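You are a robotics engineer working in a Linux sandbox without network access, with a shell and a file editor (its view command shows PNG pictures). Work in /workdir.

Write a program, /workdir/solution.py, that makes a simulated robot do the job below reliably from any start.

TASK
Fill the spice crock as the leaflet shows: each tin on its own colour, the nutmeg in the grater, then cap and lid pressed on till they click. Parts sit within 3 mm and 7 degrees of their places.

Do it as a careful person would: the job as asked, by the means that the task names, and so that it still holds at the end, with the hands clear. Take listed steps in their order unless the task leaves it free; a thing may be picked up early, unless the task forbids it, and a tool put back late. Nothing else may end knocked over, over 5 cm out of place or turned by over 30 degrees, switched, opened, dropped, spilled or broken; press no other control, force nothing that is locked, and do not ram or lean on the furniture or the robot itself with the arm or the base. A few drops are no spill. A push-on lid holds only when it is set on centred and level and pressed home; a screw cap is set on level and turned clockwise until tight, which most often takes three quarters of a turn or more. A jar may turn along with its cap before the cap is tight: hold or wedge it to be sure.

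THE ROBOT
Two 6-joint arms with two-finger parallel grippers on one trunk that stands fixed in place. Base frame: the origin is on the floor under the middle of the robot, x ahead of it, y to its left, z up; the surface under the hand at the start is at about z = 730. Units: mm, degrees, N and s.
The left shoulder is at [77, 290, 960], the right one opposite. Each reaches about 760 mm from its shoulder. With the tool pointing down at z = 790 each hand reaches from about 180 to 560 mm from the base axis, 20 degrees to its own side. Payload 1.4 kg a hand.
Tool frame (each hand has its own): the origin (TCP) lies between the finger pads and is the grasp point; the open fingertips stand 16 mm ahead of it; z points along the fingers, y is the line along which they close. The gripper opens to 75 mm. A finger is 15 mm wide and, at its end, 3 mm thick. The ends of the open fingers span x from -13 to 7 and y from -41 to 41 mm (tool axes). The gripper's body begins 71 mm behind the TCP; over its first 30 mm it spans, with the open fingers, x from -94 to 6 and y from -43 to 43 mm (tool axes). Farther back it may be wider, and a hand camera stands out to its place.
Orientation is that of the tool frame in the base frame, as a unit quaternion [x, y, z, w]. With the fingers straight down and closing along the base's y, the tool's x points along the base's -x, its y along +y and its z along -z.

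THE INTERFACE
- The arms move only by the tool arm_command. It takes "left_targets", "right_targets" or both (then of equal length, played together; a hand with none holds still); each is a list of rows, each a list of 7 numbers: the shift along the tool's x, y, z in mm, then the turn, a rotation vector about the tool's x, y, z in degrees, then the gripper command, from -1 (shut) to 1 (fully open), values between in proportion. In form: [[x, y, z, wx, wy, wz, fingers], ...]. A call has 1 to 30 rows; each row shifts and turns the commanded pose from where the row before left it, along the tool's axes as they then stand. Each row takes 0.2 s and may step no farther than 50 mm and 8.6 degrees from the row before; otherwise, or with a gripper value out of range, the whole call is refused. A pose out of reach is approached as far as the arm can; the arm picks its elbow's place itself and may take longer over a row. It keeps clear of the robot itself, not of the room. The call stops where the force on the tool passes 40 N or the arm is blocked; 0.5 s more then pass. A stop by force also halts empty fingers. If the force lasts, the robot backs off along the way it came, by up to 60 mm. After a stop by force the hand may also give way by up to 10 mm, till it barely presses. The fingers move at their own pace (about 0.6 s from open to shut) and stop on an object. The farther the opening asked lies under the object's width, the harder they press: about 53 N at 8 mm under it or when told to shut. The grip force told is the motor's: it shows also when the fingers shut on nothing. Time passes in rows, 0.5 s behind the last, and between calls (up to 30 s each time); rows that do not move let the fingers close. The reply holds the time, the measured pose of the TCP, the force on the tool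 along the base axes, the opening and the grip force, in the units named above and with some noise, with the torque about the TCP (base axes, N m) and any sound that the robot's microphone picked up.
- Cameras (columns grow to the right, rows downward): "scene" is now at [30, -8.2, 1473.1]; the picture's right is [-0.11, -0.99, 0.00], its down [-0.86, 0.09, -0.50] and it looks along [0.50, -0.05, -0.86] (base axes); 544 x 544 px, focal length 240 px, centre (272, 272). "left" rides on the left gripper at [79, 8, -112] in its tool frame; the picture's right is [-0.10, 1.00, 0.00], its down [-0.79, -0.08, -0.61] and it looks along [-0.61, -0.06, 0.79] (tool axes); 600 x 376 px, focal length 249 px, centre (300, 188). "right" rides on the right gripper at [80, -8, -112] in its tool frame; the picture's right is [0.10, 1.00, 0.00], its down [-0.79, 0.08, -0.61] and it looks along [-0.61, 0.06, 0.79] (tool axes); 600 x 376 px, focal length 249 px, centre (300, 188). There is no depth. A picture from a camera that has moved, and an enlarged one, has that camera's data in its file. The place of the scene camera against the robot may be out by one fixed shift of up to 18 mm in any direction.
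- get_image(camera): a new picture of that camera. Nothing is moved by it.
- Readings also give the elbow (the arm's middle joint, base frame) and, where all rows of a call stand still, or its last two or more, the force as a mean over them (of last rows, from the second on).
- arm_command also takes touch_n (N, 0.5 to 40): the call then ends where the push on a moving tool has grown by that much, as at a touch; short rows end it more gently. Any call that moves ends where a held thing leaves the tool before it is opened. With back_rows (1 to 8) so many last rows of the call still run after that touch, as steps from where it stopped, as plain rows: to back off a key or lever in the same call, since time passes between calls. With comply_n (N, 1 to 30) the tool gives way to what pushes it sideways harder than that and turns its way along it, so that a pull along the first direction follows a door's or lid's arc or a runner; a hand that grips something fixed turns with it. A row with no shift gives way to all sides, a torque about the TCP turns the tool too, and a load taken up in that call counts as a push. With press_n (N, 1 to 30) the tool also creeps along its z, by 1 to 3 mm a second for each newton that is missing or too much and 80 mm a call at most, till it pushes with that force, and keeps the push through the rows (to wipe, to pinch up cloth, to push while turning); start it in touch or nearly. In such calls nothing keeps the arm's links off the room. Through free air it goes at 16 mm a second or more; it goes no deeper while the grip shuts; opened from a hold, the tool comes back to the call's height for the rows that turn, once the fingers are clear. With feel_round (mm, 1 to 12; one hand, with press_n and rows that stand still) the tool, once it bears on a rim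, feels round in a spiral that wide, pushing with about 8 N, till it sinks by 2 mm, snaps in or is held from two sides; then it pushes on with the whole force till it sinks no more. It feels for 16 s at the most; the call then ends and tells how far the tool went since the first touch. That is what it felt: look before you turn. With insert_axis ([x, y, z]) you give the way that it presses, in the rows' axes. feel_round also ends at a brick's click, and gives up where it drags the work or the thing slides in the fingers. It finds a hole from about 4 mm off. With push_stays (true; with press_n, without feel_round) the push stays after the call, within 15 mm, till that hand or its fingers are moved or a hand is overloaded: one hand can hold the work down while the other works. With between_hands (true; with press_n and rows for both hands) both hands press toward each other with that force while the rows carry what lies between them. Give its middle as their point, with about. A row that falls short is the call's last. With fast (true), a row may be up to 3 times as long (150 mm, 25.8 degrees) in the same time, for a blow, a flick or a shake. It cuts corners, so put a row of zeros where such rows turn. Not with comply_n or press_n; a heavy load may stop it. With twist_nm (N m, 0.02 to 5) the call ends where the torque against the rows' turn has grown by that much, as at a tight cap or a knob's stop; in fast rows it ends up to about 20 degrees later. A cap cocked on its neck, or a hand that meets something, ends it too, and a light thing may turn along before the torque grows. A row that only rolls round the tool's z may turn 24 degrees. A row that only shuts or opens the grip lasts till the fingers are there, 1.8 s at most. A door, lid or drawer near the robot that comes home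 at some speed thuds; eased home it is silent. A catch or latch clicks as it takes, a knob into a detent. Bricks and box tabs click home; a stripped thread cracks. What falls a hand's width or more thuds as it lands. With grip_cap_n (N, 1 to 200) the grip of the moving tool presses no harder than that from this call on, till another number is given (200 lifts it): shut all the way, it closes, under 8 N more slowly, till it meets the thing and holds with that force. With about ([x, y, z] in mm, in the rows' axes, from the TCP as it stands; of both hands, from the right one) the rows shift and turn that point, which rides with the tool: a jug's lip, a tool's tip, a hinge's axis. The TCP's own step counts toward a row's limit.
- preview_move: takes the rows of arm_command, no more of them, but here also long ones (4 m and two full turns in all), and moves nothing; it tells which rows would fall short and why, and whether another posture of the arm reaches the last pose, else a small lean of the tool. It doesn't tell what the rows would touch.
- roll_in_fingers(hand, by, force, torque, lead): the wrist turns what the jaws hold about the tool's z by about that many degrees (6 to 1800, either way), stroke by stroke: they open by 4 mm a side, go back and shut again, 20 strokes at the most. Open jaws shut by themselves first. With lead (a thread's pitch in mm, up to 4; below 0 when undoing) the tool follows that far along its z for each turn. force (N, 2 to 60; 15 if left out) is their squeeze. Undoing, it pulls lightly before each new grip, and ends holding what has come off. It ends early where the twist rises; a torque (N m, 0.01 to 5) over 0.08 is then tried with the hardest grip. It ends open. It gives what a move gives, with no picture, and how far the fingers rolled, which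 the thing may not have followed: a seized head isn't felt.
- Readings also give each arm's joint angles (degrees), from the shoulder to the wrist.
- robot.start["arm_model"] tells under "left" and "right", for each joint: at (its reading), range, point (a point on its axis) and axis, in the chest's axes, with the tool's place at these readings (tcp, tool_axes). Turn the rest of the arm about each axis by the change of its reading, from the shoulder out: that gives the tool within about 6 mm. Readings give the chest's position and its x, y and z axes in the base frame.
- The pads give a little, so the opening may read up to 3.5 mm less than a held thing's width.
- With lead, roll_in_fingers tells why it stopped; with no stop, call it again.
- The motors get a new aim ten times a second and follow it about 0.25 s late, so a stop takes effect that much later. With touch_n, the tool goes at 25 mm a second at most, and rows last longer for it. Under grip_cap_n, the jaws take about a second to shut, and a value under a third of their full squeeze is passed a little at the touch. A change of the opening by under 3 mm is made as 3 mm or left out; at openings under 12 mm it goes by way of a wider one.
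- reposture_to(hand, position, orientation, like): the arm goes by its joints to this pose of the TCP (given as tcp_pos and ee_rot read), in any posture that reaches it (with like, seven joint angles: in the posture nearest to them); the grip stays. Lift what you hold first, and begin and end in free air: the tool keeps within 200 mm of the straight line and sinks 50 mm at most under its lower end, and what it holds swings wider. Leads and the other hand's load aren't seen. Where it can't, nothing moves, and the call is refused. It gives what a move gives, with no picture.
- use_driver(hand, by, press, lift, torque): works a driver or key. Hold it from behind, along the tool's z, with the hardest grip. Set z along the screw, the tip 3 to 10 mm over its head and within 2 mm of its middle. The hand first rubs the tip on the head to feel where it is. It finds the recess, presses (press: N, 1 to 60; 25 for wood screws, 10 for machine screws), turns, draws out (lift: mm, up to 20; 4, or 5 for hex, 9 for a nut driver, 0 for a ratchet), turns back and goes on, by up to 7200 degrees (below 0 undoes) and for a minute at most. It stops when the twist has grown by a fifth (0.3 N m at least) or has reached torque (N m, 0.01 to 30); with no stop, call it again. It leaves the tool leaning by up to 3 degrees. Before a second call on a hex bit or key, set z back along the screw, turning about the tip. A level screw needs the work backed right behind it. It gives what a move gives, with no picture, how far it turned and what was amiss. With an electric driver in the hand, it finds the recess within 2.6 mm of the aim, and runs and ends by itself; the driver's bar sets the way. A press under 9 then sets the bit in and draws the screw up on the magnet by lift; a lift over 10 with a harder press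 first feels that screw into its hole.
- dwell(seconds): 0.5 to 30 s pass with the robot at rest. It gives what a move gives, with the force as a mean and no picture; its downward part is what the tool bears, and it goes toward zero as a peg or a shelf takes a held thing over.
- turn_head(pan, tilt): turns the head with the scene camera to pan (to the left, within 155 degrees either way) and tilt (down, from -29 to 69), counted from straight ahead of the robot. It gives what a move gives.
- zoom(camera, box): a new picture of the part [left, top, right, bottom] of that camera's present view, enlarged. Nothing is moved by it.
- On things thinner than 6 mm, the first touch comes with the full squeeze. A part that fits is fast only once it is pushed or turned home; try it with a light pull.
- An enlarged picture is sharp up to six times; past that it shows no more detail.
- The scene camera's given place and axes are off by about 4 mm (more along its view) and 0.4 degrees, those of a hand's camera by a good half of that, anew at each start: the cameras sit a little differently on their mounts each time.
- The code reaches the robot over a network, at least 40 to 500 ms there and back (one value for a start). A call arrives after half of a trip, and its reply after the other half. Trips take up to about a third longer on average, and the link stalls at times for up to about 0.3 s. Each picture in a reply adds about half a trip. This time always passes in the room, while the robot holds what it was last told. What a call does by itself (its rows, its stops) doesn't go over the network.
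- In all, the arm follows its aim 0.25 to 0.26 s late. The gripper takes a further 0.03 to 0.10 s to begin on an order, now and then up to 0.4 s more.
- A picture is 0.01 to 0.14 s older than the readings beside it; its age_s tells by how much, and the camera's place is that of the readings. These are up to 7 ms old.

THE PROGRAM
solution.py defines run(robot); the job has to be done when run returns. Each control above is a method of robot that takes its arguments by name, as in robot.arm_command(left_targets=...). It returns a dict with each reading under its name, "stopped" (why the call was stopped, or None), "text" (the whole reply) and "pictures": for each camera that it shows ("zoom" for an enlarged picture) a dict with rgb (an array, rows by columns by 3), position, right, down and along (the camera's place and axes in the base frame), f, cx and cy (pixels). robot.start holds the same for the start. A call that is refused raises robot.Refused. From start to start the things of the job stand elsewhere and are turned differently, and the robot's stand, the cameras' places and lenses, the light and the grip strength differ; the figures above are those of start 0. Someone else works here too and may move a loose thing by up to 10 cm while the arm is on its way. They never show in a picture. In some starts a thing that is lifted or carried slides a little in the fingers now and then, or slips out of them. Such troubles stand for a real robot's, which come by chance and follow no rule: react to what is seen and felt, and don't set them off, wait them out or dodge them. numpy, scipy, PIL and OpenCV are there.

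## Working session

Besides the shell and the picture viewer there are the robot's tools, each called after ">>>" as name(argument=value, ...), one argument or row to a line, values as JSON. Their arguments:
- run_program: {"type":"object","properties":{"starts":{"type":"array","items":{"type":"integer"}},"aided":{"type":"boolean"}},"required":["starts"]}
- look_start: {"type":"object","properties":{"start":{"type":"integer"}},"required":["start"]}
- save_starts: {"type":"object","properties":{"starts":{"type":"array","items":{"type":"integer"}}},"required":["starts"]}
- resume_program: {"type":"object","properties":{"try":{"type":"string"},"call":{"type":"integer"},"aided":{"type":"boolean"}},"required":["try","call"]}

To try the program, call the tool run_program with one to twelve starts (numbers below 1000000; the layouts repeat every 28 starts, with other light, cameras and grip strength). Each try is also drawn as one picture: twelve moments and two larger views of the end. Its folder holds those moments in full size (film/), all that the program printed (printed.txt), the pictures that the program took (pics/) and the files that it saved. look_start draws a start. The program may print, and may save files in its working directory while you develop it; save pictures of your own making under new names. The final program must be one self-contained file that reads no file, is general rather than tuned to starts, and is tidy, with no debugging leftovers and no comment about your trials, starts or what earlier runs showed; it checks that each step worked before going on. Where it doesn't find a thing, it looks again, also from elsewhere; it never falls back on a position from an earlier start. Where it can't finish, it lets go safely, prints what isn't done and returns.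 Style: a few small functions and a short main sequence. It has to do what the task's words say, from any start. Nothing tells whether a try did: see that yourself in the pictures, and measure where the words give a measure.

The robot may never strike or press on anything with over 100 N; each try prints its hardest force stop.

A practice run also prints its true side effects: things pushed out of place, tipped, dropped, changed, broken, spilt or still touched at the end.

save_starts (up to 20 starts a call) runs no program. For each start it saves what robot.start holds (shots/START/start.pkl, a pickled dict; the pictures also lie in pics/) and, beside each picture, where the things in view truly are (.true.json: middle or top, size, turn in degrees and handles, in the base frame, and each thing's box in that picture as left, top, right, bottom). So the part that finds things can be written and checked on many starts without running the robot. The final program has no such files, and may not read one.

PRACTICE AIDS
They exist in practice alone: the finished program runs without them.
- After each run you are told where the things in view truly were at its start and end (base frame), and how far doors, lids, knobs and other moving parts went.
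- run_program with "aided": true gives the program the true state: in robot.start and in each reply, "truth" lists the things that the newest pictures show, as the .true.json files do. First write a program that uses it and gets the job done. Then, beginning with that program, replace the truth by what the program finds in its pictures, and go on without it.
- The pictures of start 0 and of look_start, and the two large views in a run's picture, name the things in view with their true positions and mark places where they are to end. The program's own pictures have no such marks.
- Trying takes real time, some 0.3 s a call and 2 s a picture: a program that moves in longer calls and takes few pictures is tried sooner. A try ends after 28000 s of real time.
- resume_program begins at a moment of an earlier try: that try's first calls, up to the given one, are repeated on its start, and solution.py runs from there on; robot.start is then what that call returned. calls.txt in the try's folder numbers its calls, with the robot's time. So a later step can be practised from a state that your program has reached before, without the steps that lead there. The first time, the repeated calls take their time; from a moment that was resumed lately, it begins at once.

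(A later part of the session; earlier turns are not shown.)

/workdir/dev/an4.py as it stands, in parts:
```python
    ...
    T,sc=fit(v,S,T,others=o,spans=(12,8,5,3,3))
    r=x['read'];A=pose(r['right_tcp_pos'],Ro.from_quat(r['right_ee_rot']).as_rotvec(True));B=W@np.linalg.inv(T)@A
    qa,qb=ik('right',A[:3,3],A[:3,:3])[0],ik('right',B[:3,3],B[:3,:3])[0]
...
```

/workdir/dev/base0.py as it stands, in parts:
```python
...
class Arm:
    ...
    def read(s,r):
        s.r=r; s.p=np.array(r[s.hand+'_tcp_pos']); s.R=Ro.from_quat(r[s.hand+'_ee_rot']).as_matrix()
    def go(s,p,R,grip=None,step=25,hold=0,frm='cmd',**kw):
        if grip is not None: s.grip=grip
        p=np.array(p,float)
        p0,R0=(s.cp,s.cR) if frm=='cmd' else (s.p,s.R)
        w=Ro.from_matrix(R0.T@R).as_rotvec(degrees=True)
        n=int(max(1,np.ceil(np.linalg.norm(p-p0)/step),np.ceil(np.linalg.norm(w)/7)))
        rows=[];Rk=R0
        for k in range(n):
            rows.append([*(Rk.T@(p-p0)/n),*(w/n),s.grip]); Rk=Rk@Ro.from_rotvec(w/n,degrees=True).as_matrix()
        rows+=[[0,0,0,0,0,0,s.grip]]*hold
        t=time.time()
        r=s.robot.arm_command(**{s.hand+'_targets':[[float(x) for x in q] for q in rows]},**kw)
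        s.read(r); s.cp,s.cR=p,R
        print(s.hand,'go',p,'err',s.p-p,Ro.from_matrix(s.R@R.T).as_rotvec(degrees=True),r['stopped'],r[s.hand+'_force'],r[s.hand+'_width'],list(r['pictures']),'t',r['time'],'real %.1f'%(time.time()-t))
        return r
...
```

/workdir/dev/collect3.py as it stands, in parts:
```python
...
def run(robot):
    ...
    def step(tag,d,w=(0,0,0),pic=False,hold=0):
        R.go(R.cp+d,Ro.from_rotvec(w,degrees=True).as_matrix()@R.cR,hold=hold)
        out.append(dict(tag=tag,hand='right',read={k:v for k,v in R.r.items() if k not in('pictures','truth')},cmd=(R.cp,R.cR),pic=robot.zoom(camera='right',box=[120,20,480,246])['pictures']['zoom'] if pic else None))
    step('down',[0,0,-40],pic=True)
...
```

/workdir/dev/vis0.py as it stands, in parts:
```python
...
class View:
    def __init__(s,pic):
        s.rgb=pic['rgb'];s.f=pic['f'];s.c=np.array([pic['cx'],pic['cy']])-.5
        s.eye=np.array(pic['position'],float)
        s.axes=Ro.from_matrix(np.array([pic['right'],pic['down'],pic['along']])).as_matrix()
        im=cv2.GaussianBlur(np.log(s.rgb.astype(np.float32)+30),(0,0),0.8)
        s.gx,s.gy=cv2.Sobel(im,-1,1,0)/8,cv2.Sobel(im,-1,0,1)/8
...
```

```bash
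cd /workdir
cat > dev/p1_geometry.py <<'E'
"""Fill the spice crock: grater, nutmeg, cap, eight tins, lid.

Parts are found by fitting edge models to the pictures. The head camera gives rough places; the
hand's own camera guides each grasp and each insertion. A part that cannot go to its seat in one
grasp is set down and taken again. Poses are 4 x 4 matrices; units are mm and degrees.
"""
from dataclasses import dataclass, field

import cv2
import numpy as np
from numpy.linalg import inv, norm
from scipy.optimize import linear_sum_assignment
from scipy.spatial.transform import Rotation


class Trouble(Exception):
    """A step did not work out."""


# ---------------------------------------------------------------- geometry

def unit(v):
    return v / np.maximum(norm(v, axis=-1, keepdims=True), 1e-9)


def pose(shift=(0, 0, 0), turn=(0, 0, 0)):
    T = np.eye(4)
    T[:3, :3], T[:3, 3] = Rotation.from_rotvec(turn, degrees=True).as_matrix(), shift
    return T


def spin(angle):
    return pose(turn=(0, 0, angle))


def up(height):
    return pose((0, 0, height))


def apply(T, points):
    return np.asarray(points, float) @ T[:3, :3].T + T[:3, 3]


def turn_of(T):
    return Rotation.from_matrix(T[:3, :3]).as_rotvec(degrees=True)


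def nudge(T, change):
    """T shifted by change[:3] and turned by change[3:] about its own origin, in outer axes."""
    return pose(T[:3, 3] + change[:3], change[3:]) @ pose(-T[:3, 3]) @ T


def change_between(A, B):
    return np.r_[B[:3, 3] - A[:3, 3], turn_of(B @ inv(A))]


def swing(a, b):
    """The smallest turn that takes direction a to direction b."""
    axis = np.cross(a, b)
    return unit(axis) * np.degrees(np.arctan2(norm(axis), np.dot(a, b)))


def tilt_of(T):
    return norm(swing(T[:3, 2], (0, 0, 1)))


def lathe(profile, sides=32):
    """The rings of a solid of revolution, from (radius, height) pairs."""
    a = np.linspace(0, 2 * np.pi, sides, endpoint=False)
    return np.array([np.c_[r * np.cos(a), r * np.sin(a), np.full(sides, z)] for r, z in profile])


def prism(corners, bottom, top):
    middle = np.tile(np.mean(corners, 0), (len(corners), 1))
    levels = (middle, bottom), (corners, bottom), (corners, top), (middle, top)
    return np.array([np.c_[xy, np.full(len(xy), z)] for xy, z in levels])


def wedge(nose, nose_half, radius, half):
    a = np.linspace(-1, 1, 7) * np.arcsin(half / radius)
    return np.r_[[(nose, -nose_half)], radius * np.c_[np.cos(a), np.sin(a)], [(nose, nose_half)]]


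class Shape:
    """A surface spanned over stacks of rings, with points strung along its edges."""

    def __init__(self, *stacks, spacing=2.0):
        self.stacks, triangles, edges = stacks, [], []
        for rings in stacks:
            a, d = rings[:-1], rings[1:]
            b, c = np.roll(a, -1, 1), np.roll(d, -1, 1)
            n = unit(np.cross(c - a, d - b))
            triangles += [np.stack(t, -2).reshape(-1, 3, 3) for t in ((a, b, c), (a, c, d))]
            both_ways = (a, d, n, np.roll(n, 1, 1)), (a[1:], b[1:], n[1:], n[:-1])
            edges += [np.stack(e, -2).reshape(-1, 4, 3) for e in both_ways]
        self.triangles, self.corners = np.concatenate(triangles), np.concatenate([s.reshape(-1, 3) for s in stacks])
        start, end, n1, n2 = np.concatenate(edges).transpose(1, 0, 2)
        length = norm(end - start, axis=1) / spacing
        count = np.ceil(length - 0.05).astype(int)
        i = np.repeat(np.arange(len(count)), count)
        share = (np.arange(len(i)) - (np.cumsum(count) - count)[i] + 0.5) / count[i]
        self.points, self.along = start[i] + (end - start)[i] * share[:, None], unit(end - start)[i]
        self.normals, self.weight = np.stack([n1[i], n2[i]]), length[i] / count[i]
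        self.sharp = (n1 * n2).sum(1)[i] < 0.9

    def edges_facing(self, eye):
        one, other = ((eye - self.points) * self.normals).sum(2) > 0
        return np.flatnonzero((one != other) | (one & self.sharp))


# ---------------------------------------------------------------- the things

FLOOR, KNOB_RADIUS = 6.1, 55.5
BOARD_HALF, BOARD_THICK = np.array([105, 470]), 12
BOARD = Shape(prism(BOARD_HALF * [(1, -1), (1, 1), (-1, 1), (-1, -1)], -BOARD_THICK, 0), spacing=8)
DIVIDER = np.array([[(x, y, z) for y, z in ((1.4, 20), (0, 25.4), (-1.4, 20))] for x in (20.5, 85.2)])
CROCK = Shape(
    lathe([(0, 0), (93.9, 0), (93.9, 12), (94, 12), (94, 17.6), (93.9, 17.6), (93.9, 25.6),
           (89.8, 32.2), (85.2, 32.1), (85.2, FLOOR)], 64),
    lathe([(20.7, FLOOR), (20.7, 25.4), (16.3, 25.1), (16.3, FLOOR)]),
    *[apply(spin(a + 22.5), DIVIDER) for a in range(0, 360, 45)],
    *[apply(spin(a), prism(wedge(30, 7.1, 82.1, 26.8), FLOOR, FLOOR + 0.1)[1:]) for a in range(0, 360, 45)],
    spacing=3)
CROCK_SCREENS = np.concatenate([
    apply(spin(a + 22.5), [[(20, 0, FLOOR), (85, 0, FLOOR), (85, 0, 24)], [(20, 0, FLOOR), (85, 0, 24), (20, 0, 24)]])[:, ::way]
    for a in range(0, 360, 45) for way in (1, -1)])
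CROCK.triangles = np.r_[CROCK.triangles, CROCK_SCREENS]


@dataclass(frozen=True, eq=False)
class Kind:
    """A sort of part. Its origin is under its axis; the fingers close across that axis."""
    shape: Shape
    width: float      # across the place where it is gripped
    tips: float       # height of the fingertips on it
    seat: float       # height of its underside in the filled crock
    clear: float      # height of its underside while it is lined up
    press: float = 0  # force that clicks it home


TIN = Kind(Shape(prism(wedge(21.25, 6.5, 84, 30.15) - (KNOB_RADIUS, 0), 0, 28.25),
                 lathe([(7, 28.25), (7.1, 40.3), (5, 43.4), (0, 43.4)], 20)), 14, 30, FLOOR, 56)
GRATER = Kind(Shape(lathe([(0, 0), (14, 0), (15.5, 1.5), (15.5, 39.6), (14.6, 41.3), (12.4, 41.3), (12.4, 15)]),
                    spacing=1.5), 31, 25, FLOOR, 42)
NUTMEG = Kind(Shape(lathe([(10 * np.sin(a), 10 - 10 * np.cos(a)) for a in np.linspace(0, np.pi, 17)]),
                    spacing=1), 20, 3, 8, 60)
CAP = Kind(Shape(lathe([(0, 0), (19, 0), (19, 12.2), (17.7, 14.1), (0, 14.1)]), spacing=1.5), 38, 2, 36, 58, 28)
LID = Kind(Shape(lathe([(0, 0), (95, 0), (95, 36), (0, 36)], 64),
                 lathe([(10.7, 36), (10.7, 56.6), (15.6, 56.6), (15.6, 63), (13, 65.5), (0, 67)]),
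                 spacing=3), 31, 50, 26, 62, 30)
TINS = "turmeric", "bay", "ginger", "paprika", "cloves", "juniper", "mace", "sumac"
KINDS = {"grater": GRATER, "nutmeg": NUTMEG, "cap": CAP, **dict.fromkeys(TINS, TIN), "lid": LID}


@dataclass
class Scene:
    """What is known of the work: poses of the board, the crock and the loose parts."""
    board: np.ndarray = None
    crock: np.ndarray = None
    bays: dict = field(default_factory=dict)
    loose: dict = field(default_factory=dict)
    seated: list = field(default_factory=list)

    def seat(self, name):
        """The part's final pose in the crock's frame."""
        place = up(KINDS[name].seat)
        return spin(self.bays[name]) @ pose((KNOB_RADIUS, 0, 0)) @ place if name in TINS else place

    def filled_crock(self):
        parts = [apply(self.seat(name), stack) for name in self.seated if name != "nutmeg"
                 for stack in KINDS[name].shape.stacks]
        shape = Shape(*CROCK.stacks, *parts, spacing=3)
        shape.triangles = np.r_[shape.triangles, CROCK_SCREENS]
        return shape

    def solids(self, but=None):
        """(shape, pose) of everything that stands on the board or the table."""
        things = [(KINDS[name].shape, T) for name, T in self.loose.items() if name != but]
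        return things + [(CROCK, self.crock)] + [
            (KINDS[name].shape, self.crock @ self.seat(name)) for name in self.seated if name != but]


E
cat > dev/p2_vision.py <<'E'
# ---------------------------------------------------------------- fitting shapes to pictures

def camera_pose(picture):
    axes = np.c_[picture["right"], picture["down"], picture["along"]]
    return pose(picture["position"], Rotation.from_matrix(axes).as_rotvec(degrees=True))


class View:
    """A picture with its camera's pose, and the things that may hide others in it."""

    def __init__(self, picture, camera, screens=()):
        self.rgb, self.f, self.camera, self.screens = picture["rgb"], picture["f"], camera, list(screens)
        self.centre, self.size = np.array([picture["cx"], picture["cy"]]) - 0.5, np.array(self.rgb.shape[1::-1])
        light = cv2.GaussianBlur(np.log(self.rgb.astype(np.float32) + 30), (0, 0), 0.8)
        self.slopes, self.maps = (cv2.Sobel(light, -1, 1, 0) / 8, cv2.Sobel(light, -1, 0, 1) / 8), None

    @property
    def eye(self):
        return self.camera[:3, 3]

    def project(self, points):
        """Pixels and depths of points."""
        local = (points - self.eye) @ self.camera[:3, :3]
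        depth = np.maximum(local[..., 2], 1.0)
        return local[..., :2] / depth[..., None] * self.f + self.centre, depth

    def ray(self, pixel):
        return unit(self.camera[:3, :3] @ np.r_[(pixel - self.centre) / self.f, 1])

    def sees(self, points, solids):
        """Which points are in the picture and not behind one of the solids."""
        pixels = self.project(points)[0]
        inside = ((pixels > 2) & (pixels < self.size - 3)).all(1)
        triangles = np.concatenate([apply(T, shape.triangles) for shape, T in solids + self.screens])
        spots = self.project(triangles)[0]
        near = ((spots.max(1) >= pixels.min(0)) & (spots.min(1) <= pixels.max(0))).all(1)
        a, b, c = triangles[near].transpose(1, 0, 2)
        normal, out = np.cross(b - a, c - a), self.eye - a
        height = (normal * out).sum(1)
        planes = np.stack([-normal, np.cross(c - a, out), np.cross(out, b - a)])[:, height > 1e-6]
        rays = points[inside] - self.eye
        whole, u, v = planes.astype(np.float32) @ unit(rays).astype(np.float32).T
        before = height[height > 1e-6, None] < whole * (norm(rays, axis=1) - 0.7)
        inside[inside] = ~((u >= 0) & (v >= 0) & (u + v <= whole) & before).any(0)
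        return inside

    def edges(self, shape, T):
        """Visible edge points: pixels, normals, weights, and how a change of pose moves them."""
        i = shape.edges_facing(apply(inv(T), self.eye))
        i = i[self.sees(apply(T, shape.points[i]), [(shape, T)])]
        points = apply(T, shape.points[i])
        pixels, depth = self.project(points)
        along = unit(self.project(points + 0.1 * shape.along[i] @ T[:3, :3].T)[0] - pixels)
        normals = along[:, ::-1] * (-1, 1)
        pull = np.c_[normals * self.f, ((self.centre - pixels) * normals).sum(1)] @ self.camera[:3, :3].T
        pull /= depth[:, None]
        return pixels, normals, shape.weight[i], np.c_[pull, np.radians(np.cross(points - T[:3, 3], pull))]

    def steps(self, pixels, normals, span):
        """Offsets and strengths of the picture's edges along each normal."""
        offsets = np.arange(-span - 1.0, span + 2)
        grid = (pixels[:, None] + offsets[:, None] * normals[:, None]).astype(np.float32)
        gx, gy = (cv2.remap(slope, grid, None, cv2.INTER_LINEAR) for slope in self.slopes)
        across, strength = edge_strength(gx, gy, normals[:, :1, None], normals[:, 1:, None])
        before, here, after = across[:, :-2], across[:, 1:-1], across[:, 2:]
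        fine = np.clip((after - before) / np.maximum(2 * (2 * here - before - after), 1e-9), -0.5, 0.5)
        return offsets[1:-1] + fine, strength[:, 1:-1] * ((here > before) & (here >= after))


def edge_strength(gx, gy, nx, ny):
    across = norm(gx * nx + gy * ny, axis=-1)
    clean = np.maximum(across - 1.5 * norm(gx * ny - gy * nx, axis=-1), 0)
    return across, clean / (clean + 0.03)


def fit(views, shape, start, doubt, spans=(8, 4, 3), T=None):
    """The pose that lays the shape's edges on the pictures', and the share of them that match.

    doubt: how far (mm, degrees) the pose may be from start. T: where to begin, if not at start.
    """
    T, prior = start if T is None else T, np.diag(1 / np.repeat(doubt, 3) ** 2)
    for span in spans:
        found = [(view, *view.edges(shape, T)) for view in views]
        found = [(*view.steps(pixels, normals, span + 2), weight, pull)
                 for view, pixels, normals, weight, pull in found if len(pixels) > 10]
        if not found:
            return T, 0.0
        offsets, strength, weight, pull = map(np.concatenate, zip(*found))
        change, strayed = np.zeros(6), change_between(start, T)
        for blur in np.geomspace(span / 2, max(span / 5, 0.8), 5):
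            match = strength * np.exp(-0.5 * ((offsets - (pull @ change)[:, None]) / blur) ** 2)
            trust = weight / (match.sum(1) + 0.15) / (2 * blur) ** 2
            change = np.linalg.solve(pull.T * (trust * match.sum(1)) @ pull + prior,
                                     pull.T @ (trust * (match * offsets).sum(1)) - prior @ strayed)
        T = nudge(T, change)
    return T, np.average(match.max(1), weights=weight)


def slide(view, shape, T, reach):
    """The best place for the shape within reach (mm) across the picture, and its score."""
    pad, step = 160, 2
    if view.maps is None:
        angles = np.arange(8, dtype=np.float32) * np.float32(np.pi / 8)
        maps = [cv2.GaussianBlur(edge_strength(*view.slopes, np.cos(a), np.sin(a))[1], (0, 0), 1.5) for a in angles]
        view.maps = np.pad(maps, ((0, 0), (pad, pad), (pad, pad)))
    pixels, normals, weight, _ = view.edges(shape, T)
    if len(pixels) < 10:
        return T, 0.0
    origin, depth = view.project(T[:3, 3])
    r = int(min(reach * view.f / depth, pad - 1))
    ways = np.round(np.arctan2(normals[:, 1], normals[:, 0]) * 8 / np.pi).astype(int) % 8
    votes = sum(w * view.maps[way, y - r:y + r + 1:step, x - r:x + r + 1:step]
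                for way, (x, y), w in zip(ways, np.round(pixels).astype(int) + pad, weight.astype(np.float32)))
    best = np.array(np.unravel_index(votes.argmax(), votes.shape))[::-1] * step - r
    place = view.eye + view.ray(origin + best) * norm(T[:3, 3] - view.eye)
    return pose(place - T[:3, 3]) @ T, votes.max() / weight.sum()


def search(view, shape, guesses, reach, doubt, tries=3):
    """The best fit from several rough poses."""
    slid = sorted((slide(view, shape, T, reach) for T in guesses), key=lambda found: -found[1])
    return max((fit([view], shape, T, doubt) for T, _ in slid[:tries]), key=lambda found: found[1])


def around(T, view, depth, angle=0):
    """T, and poses nearer to the camera, farther from it and turned about their own axis."""
    away = unit(T[:3, 3] - view.eye)
    return [pose(away * d) @ T @ spin(a) for d in (0, -depth, depth) for a in {0, -angle, angle}]


E
cat > dev/p3_arm.py <<'E'
# ---------------------------------------------------------------- the arms

UPPER_ARM, FOREARM, WRIST, FOREARM_BEND = 264.0, 252.2, 74.0, 13.8
TOOL_TO_WRIST = np.array([-44, 0, -166.3])
DOWN = pose(turn=(0, 180, 0))
FINGER = (16, -6.5, 3), (-22, -30, 9), (-47, -72, 20), (-60, -94, 27)  # z, back edge, thickness
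FINGER_FRONT = 6.5
SLACK = np.array([0.7, 1.6, 1.6, 2.6, 2.0, 2.4])  # joint travel that takes up friction and play


def joints(side, T):
    """Joint angles for tool poses (azimuth, shoulder, elbow, wrist, lean, roll), and the stretch."""
    x, y, z = (T[..., :3, i] for i in range(3))
    wrist = T[..., :3, 3] + T[..., :3, :3] @ TOOL_TO_WRIST - (60, 300 * side, 960)
    out = unit(wrist * (1, 1, 0))
    across = np.cross((0, 0, 1), out)
    pitch = np.arctan2((z * out).sum(-1), -z[..., 2])
    r, h = (wrist * out).sum(-1) - 20 - WRIST * np.sin(pitch), wrist[..., 2] + WRIST * np.cos(pitch)
    stretch = np.hypot(r, h)
    d = np.clip(stretch, 50, 512)
    shoulder = np.arctan2(h, r) + np.arccos((d ** 2 + UPPER_ARM ** 2 - FOREARM ** 2) / (2 * d * UPPER_ARM))
    elbow = np.arccos((d ** 2 - UPPER_ARM ** 2 - FOREARM ** 2) / (2 * UPPER_ARM * FOREARM))
    angles = (np.arctan2(out[..., 1], out[..., 0]), shoulder, elbow, pitch - shoulder + elbow,
              np.arcsin((z * across).sum(-1)), np.arctan2((x * across).sum(-1), (y * across).sum(-1)))
    return np.degrees(np.stack(angles, -1)), stretch


def tool_pose(side, angles):
    azimuth, shoulder, elbow, wrist, lean, roll = angles
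    pitch = wrist + shoulder - elbow
    T = pose((60, 300 * side, 960)) @ spin(azimuth) @ pose((20, 0, 0), (0, -shoulder, 0))
    T = T @ pose((UPPER_ARM, 0, 0), (0, elbow, 0)) @ pose((FOREARM, 0, 0), (0, shoulder - elbow - pitch, 0))
    return T @ pose((0, 0, -WRIST), (lean, 0, 0)) @ DOWN @ spin(roll) @ pose(-TOOL_TO_WRIST)


def fingers(opening, margin=0.0):
    """Both fingers' shape in the tool frame."""
    inner, front = opening / 2 - margin, FINGER_FRONT + margin
    stacks = []
    for way in (1, -1):
        rings = [[(x, way * y, z + margin) for x, y in ((front, inner), (front, inner + thick + 2 * margin),
                  (back - margin, inner + thick + 2 * margin), (back - margin, inner))][::way]
                 for z, back, thick in FINGER[::-1]]
        stacks.append(np.array(rings + [[np.mean(rings[-1], 0)] * 4]))
    return Shape(*stacks)


class Arm:
    """One arm. Its readings are mapped to the head camera's frame by offset and twist."""

    def __init__(self, robot, name, side):
        self.robot, self.name, self.side, self.reply = robot, name, side, robot.start
        self.offset, self.twist, self.opening = np.eye(4), np.eye(4), 75.0
        self.lens = robot.start["pictures"][name]
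        self.mount = inv(self.reading) @ camera_pose(self.lens)

    @property
    def reading(self):
        turn = Rotation.from_quat(self.reply[self.name + "_ee_rot"]).as_rotvec(degrees=True)
        return pose(self.reply[self.name + "_tcp_pos"], turn)

    @property
    def tool(self):
        return self.offset @ self.reading @ self.twist

    @property
    def width(self):
        return self.reply[self.name + "_width"]

    def as_read(self, T):
        return inv(self.offset) @ T @ inv(self.twist)

    def follow(self, path, rest=0, **options):
        """Pass through closely spaced poses (as read), then stand still for some rows."""
        steps = [inv(a) @ b for a, b in zip([self.reading] + path, path)] + [np.eye(4)] * rest
        rows = [[float(v) for v in (*step[:3, 3], *turn_of(step), self.opening / 37.5 - 1)] for step in steps]
        for first in range(0, len(rows), 30):
            self.reply = self.robot.arm_command(**{self.name + "_targets": rows[first:first + 30]}, **options)
            if self.reply["stopped"]:
                return False
        return True

    def line(self, start, end, step):
        change = change_between(start, end)
        count = int(max(norm(change[:3]) / step, norm(change[3:]) / 6)) + 1
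        return [nudge(start, change * k / count) for k in range(1, count + 1)]

    def arc(self, start, end):
        a, b = joints(self.side, np.array([start, end]))[0]
        path = [start] + [tool_pose(self.side, q) for q in np.linspace(a, b, int(abs(b - a).max() / 5) + 2)[1:]]
        return [T for one, two in zip(path, path[1:]) for T in self.line(one, two, 48)]

    def shift(self, T, step=20, rest=0, **options):
        """Go straight to T."""
        return self.follow(self.line(self.reading, self.as_read(T), step), rest, **options)

    def travel(self, T, height):
        """Go to T by way of the given height."""
        start, end = self.reading, self.as_read(T)
        high = [up(max(height - self.offset[2, 3] - P[2, 3], 0)) @ P for P in (start, end)]
        high = [tool_pose(self.side, joints(self.side, P)[0]) for P in high]
        path = self.line(start, high[0], 25) + self.arc(*high) + self.line(high[1], end, 25)
        if not self.follow(path, rest=1):
            raise Trouble(f"the {self.name} arm was stopped on its way: {self.reply['stopped']}")

    def approach(self, T):
        """Come down to T with all joints moving as they will on the way further down."""
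        end = self.as_read(T)
        here, below = joints(self.side, np.array([end, up(-25) @ end]))[0]
        start = tool_pose(self.side, here - SLACK * np.where(below - here > -0.15, 1, -1))
        start = up(max(end[2, 3] + 6 - start[2, 3], 0)) @ start
        if not self.follow(self.line(self.reading, start, 20) + self.line(start, end, 6), rest=1):
            raise Trouble(f"the {self.name} hand met something: {self.reply['stopped']}")

    def set_fingers(self, opening):
        self.opening = opening
        self.follow([], rest=3)

    def look(self, shape, T, margin, screens=()):
        """An enlarged view, from this hand, of where the shape should be."""
        local = apply(inv(self.tool @ self.mount) @ T, shape.corners)
        depth = np.maximum(local[:, 2:], 40)
        spots = np.r_[local[:, :2] - margin, local[:, :2] + margin] / np.r_[depth, depth]
        size = np.array(self.lens["rgb"].shape[1::-1])
        spots = np.clip(spots * self.lens["f"] + (self.lens["cx"], self.lens["cy"]), 0, size)
        half = size * max(0.2, (np.ptp(spots, axis=0) / size / 2).max())
        middle = np.clip((spots.min(0) + spots.max(0)) / 2, half, size - half)
        box = [int(round(v)) for v in (*(middle - half), *(middle + half))]
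        picture = self.robot.zoom(camera=self.name, box=box)["pictures"]["zoom"]
        camera = self.offset @ camera_pose(picture) @ inv(self.built) @ self.mount
        tool = camera @ inv(self.mount)
        view = View(picture, camera, [(fingers(self.width, 1.5), tool), *screens])
        view.tool = tool
        return view


E
python3 - <<'E'
s=open('/workdir/dev/p3_arm.py').read()
s=s.replace("""        self.mount = inv(self.reading) @ camera_pose(self.lens)
""","""        self.mount = self.nominal_mount = inv(self.reading) @ camera_pose(self.lens)
""")
s=s.replace("""        camera = self.offset @ camera_pose(picture) @ inv(self.built) @ self.mount
        tool = camera @ inv(self.mount)
        view = View(picture, camera, [(fingers(self.width, 1.5), tool), *screens])
        view.tool = tool
        return view
""","""        read = camera_pose(picture) @ inv(self.nominal_mount)
        self.reply = {**self.reply, self.name + "_tcp_pos": read[:3, 3],
                      self.name + "_ee_rot": Rotation.from_matrix(read[:3, :3]).as_quat()}
        return View(picture, self.tool @ self.mount, [(fingers(self.width, 1.5), self.tool), *screens])
""")
open('/workdir/dev/p3_arm.py','w').write(s)
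E
cat > dev/t_fingers.py <<'E'
import sys,pickle,glob
exec(''.join(open(f'/workdir/dev/{f}.py').read() for f in ('p1_geometry','p2_vision','p3_arm')))
np.set_printoptions(precision=2,suppress=True,linewidth=160)
st=pickle.load(open('shots/1/start.pkl','rb'))
T=pose(st['right_tcp_pos'],Rotation.from_quat(st['right_ee_rot']).as_rotvec(True))
q,d=joints(-1,T);print(q,d,abs(tool_pose(-1,q)-T).max(),st['right_joint angles'])
T=pose([500,0,800],[10,150,30]);q,d=joints(-1,T);print(q,d,abs(tool_pose(-1,q)-T).max())
for h in ('left','right'):
  for s in (0,1,2):
    st=pickle.load(open(f'shots/{s}/start.pkl','rb'))
    T=pose(st[h+'_tcp_pos'],Rotation.from_quat(st[h+'_ee_rot']).as_rotvec(True))
    M=inv(T)@camera_pose(st['pictures'][h]);print(h,M[:3,3],turn_of(M))
E
python3 dev/t_fingers.py
```

```text
[-33.94  85.01  89.51   4.6   -0.35 -33.49] 366.6708947687304 3.410605131648481e-13 [-33.9, 5.0, 0.0, 103.3, 71.6, 90.4, -33.5]
[30.36 44.73 75.81 65.79  3.04 38.94] 407.3574731735921 1.7053025658242404e-13
left [  81.33    8.1  -112.14] [-28.43 -31.34  91.86]
left [  81.13    7.29 -111.99] [-28.29 -31.41  91.75]
left [  77.53    7.86 -112.31] [-28.4  -31.53  91.83]
right [  79.81   -6.81 -111.84] [-30.7  -27.58  81.15]
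right [  80.08   -6.51 -111.7 ] [-30.45 -27.67  81.1 ]
right [  79.54   -9.14 -111.88] [-30.61 -27.75  81.15]
```

```bash
cd /workdir; ls; ls dev runs; cat dev/p1_geometry.py
```

```text
dev
kin0.py
pics
runs
shots
solution.py
start0
tab.py
dev:
__pycache__
an3.py
an4.py
base0.py
cal_crock.py
cal_crock2.py
cal_rest.py
cal_tin.py
collect1.py
collect2.py
collect3.py
crockfit.pkl
kin.py
mont.py
p1_geometry.py
p2_vision.py
p3_arm.py
t_fingers.py
vis0.py

runs:
002_start1
004_start0
005_start0
006_start1
006_start14
006_start15
006_start2
006_start4
006_start5
007_start0
008_start0
009_start0
009_start2
"""Fill the spice crock: grater, nutmeg, cap, eight tins, lid.

Parts are found by fitting edge models to the pictures. The head camera gives rough places; the
hand's own camera guides each grasp and each insertion. A part that cannot go to its seat in one
grasp is set down and taken again. Poses are 4 x 4 matrices; units are mm and degrees.
"""
from dataclasses import dataclass, field

import cv2
import numpy as np
from numpy.linalg import inv, norm
from scipy.optimize import linear_sum_assignment
from scipy.spatial.transform import Rotation


class Trouble(Exception):
    """A step did not work out."""


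# ---------------------------------------------------------------- geometry

def unit(v):
    return v / np.maximum(norm(v, axis=-1, keepdims=True), 1e-9)


def pose(shift=(0, 0, 0), turn=(0, 0, 0)):
    T = np.eye(4)
    T[:3, :3], T[:3, 3] = Rotation.from_rotvec(turn, degrees=True).as_matrix(), shift
    return T


def spin(angle):
    return pose(turn=(0, 0, angle))


def up(height):
    return pose((0, 0, height))


def apply(T, points):
    return np.asarray(points, float) @ T[:3, :3].T + T[:3, 3]


def turn_of(T):
    return Rotation.from_matrix(T[:3, :3]).as_rotvec(degrees=True)


def nudge(T, change):
    """T shifted by change[:3] and turned by change[3:] about its own origin, in outer axes."""
    return pose(T[:3, 3] + change[:3], change[3:]) @ pose(-T[:3, 3]) @ T


def change_between(A, B):
    return np.r_[B[:3, 3] - A[:3, 3], turn_of(B @ inv(A))]


def swing(a, b):
    """The smallest turn that takes direction a to direction b."""
    axis = np.cross(a, b)
    return unit(axis) * np.degrees(np.arctan2(norm(axis), np.dot(a, b)))


def tilt_of(T):
    return norm(swing(T[:3, 2], (0, 0, 1)))


def lathe(profile, sides=32):
    """The rings of a solid of revolution, from (radius, height) pairs."""
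    a = np.linspace(0, 2 * np.pi, sides, endpoint=False)
    return np.array([np.c_[r * np.cos(a), r * np.sin(a), np.full(sides, z)] for r, z in profile])


def prism(corners, bottom, top):
    middle = np.tile(np.mean(corners, 0), (len(corners), 1))
    levels = (middle, bottom), (corners, bottom), (corners, top), (middle, top)
    return np.array([np.c_[xy, np.full(len(xy), z)] for xy, z in levels])


def wedge(nose, nose_half, radius, half):
    a = np.linspace(-1, 1, 7) * np.arcsin(half / radius)
    return np.r_[[(nose, -nose_half)], radius * np.c_[np.cos(a), np.sin(a)], [(nose, nose_half)]]


class Shape:
    """A surface spanned over stacks of rings, with points strung along its edges."""

    def __init__(self, *stacks, spacing=2.0):
        self.stacks, triangles, edges = stacks, [], []
        for rings in stacks:
            a, d = rings[:-1], rings[1:]
            b, c = np.roll(a, -1, 1), np.roll(d, -1, 1)
            n = unit(np.cross(c - a, d - b))
            triangles += [np.stack(t, -2).reshape(-1, 3, 3) for t in ((a, b, c), (a, c, d))]
            both_ways = (a, d, n, np.roll(n, 1, 1)), (a[1:], b[1:], n[1:], n[:-1])
            edges += [np.stack(e, -2).reshape(-1, 4, 3) for e in both_ways]
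        self.triangles, self.corners = np.concatenate(triangles), np.concatenate([s.reshape(-1, 3) for s in stacks])
        start, end, n1, n2 = np.concatenate(edges).transpose(1, 0, 2)
        length = norm(end - start, axis=1) / spacing
        count = np.ceil(length - 0.05).astype(int)
        i = np.repeat(np.arange(len(count)), count)
        share = (np.arange(len(i)) - (np.cumsum(count) - count)[i] + 0.5) / count[i]
        self.points, self.along = start[i] + (end - start)[i] * share[:, None], unit(end - start)[i]
        self.normals, self.weight = np.stack([n1[i], n2[i]]), length[i] / count[i]
        self.sharp = (n1 * n2).sum(1)[i] < 0.9

    def edges_facing(self, eye):
        one, other = ((eye - self.points) * self.normals).sum(2) > 0
        return np.flatnonzero((one != other) | (one & self.sharp))


# ---------------------------------------------------------------- the things

FLOOR, KNOB_RADIUS = 6.1, 55.5
BOARD_HALF, BOARD_THICK = np.array([105, 470]), 12
BOARD = Shape(prism(BOARD_HALF * [(1, -1), (1, 1), (-1, 1), (-1, -1)], -BOARD_THICK, 0), spacing=8)
DIVIDER = np.array([[(x, y, z) for y, z in ((1.4, 20), (0, 25.4), (-1.4, 20))] for x in (20.5, 85.2)])
CROCK = Shape(
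    lathe([(0, 0), (93.9, 0), (93.9, 12), (94, 12), (94, 17.6), (93.9, 17.6), (93.9, 25.6),
           (89.8, 32.2), (85.2, 32.1), (85.2, FLOOR)], 64),
    lathe([(20.7, FLOOR), (20.7, 25.4), (16.3, 25.1), (16.3, FLOOR)]),
    *[apply(spin(a + 22.5), DIVIDER) for a in range(0, 360, 45)],
    *[apply(spin(a), prism(wedge(30, 7.1, 82.1, 26.8), FLOOR, FLOOR + 0.1)[1:]) for a in range(0, 360, 45)],
    spacing=3)
CROCK_SCREENS = np.concatenate([
    apply(spin(a + 22.5), [[(20, 0, FLOOR), (85, 0, FLOOR), (85, 0, 24)], [(20, 0, FLOOR), (85, 0, 24), (20, 0, 24)]])[:, ::way]
    for a in range(0, 360, 45) for way in (1, -1)])
CROCK.triangles = np.r_[CROCK.triangles, CROCK_SCREENS]


@dataclass(frozen=True, eq=False)
class Kind:
    """A sort of part. Its origin is under its axis; the fingers close across that axis."""
    shape: Shape
    width: float      # across the place where it is gripped
    tips: float       # height of the fingertips on it
    seat: float       # height of its underside in the filled crock
    clear: float      # height of its underside while it is lined up
    press: float = 0  # force that clicks it home


TIN = Kind(Shape(prism(wedge(21.25, 6.5, 84, 30.15) - (KNOB_RADIUS, 0), 0, 28.25),
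                 lathe([(7, 28.25), (7.1, 40.3), (5, 43.4), (0, 43.4)], 20)), 14, 30, FLOOR, 56)
GRATER = Kind(Shape(lathe([(0, 0), (14, 0), (15.5, 1.5), (15.5, 39.6), (14.6, 41.3), (12.4, 41.3), (12.4, 15)]),
                    spacing=1.5), 31, 25, FLOOR, 42)
NUTMEG = Kind(Shape(lathe([(10 * np.sin(a), 10 - 10 * np.cos(a)) for a in np.linspace(0, np.pi, 17)]),
                    spacing=1), 20, 3, 8, 60)
CAP = Kind(Shape(lathe([(0, 0), (19, 0), (19, 12.2), (17.7, 14.1), (0, 14.1)]), spacing=1.5), 38, 2, 36, 58, 28)
LID = Kind(Shape(lathe([(0, 0), (95, 0), (95, 36), (0, 36)], 64),
                 lathe([(10.7, 36), (10.7, 56.6), (15.6, 56.6), (15.6, 63), (13, 65.5), (0, 67)]),
                 spacing=3), 31, 50, 26, 62, 30)
TINS = "turmeric", "bay", "ginger", "paprika", "cloves", "juniper", "mace", "sumac"
KINDS = {"grater": GRATER, "nutmeg": NUTMEG, "cap": CAP, **dict.fromkeys(TINS, TIN), "lid": LID}


@dataclass
class Scene:
    """What is known of the work: poses of the board, the crock and the loose parts."""
    board: np.ndarray = None
    crock: np.ndarray = None
    bays: dict = field(default_factory=dict)
    loose: dict = field(default_factory=dict)
    seated: list = field(default_factory=list)

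    def seat(self, name):
        """The part's final pose in the crock's frame."""
        place = up(KINDS[name].seat)
        return spin(self.bays[name]) @ pose((KNOB_RADIUS, 0, 0)) @ place if name in TINS else place

    def filled_crock(self):
        parts = [apply(self.seat(name), stack) for name in self.seated if name != "nutmeg"
                 for stack in KINDS[name].shape.stacks]
        shape = Shape(*CROCK.stacks, *parts, spacing=3)
        shape.triangles = np.r_[shape.triangles, CROCK_SCREENS]
        return shape

    def solids(self, but=None):
        """(shape, pose) of everything that stands on the board or the table."""
        things = [(KINDS[name].shape, T) for name, T in self.loose.items() if name != but]
        return things + [(CROCK, self.crock)] + [
            (KINDS[name].shape, self.crock @ self.seat(name)) for name in self.seated if name != but]
```

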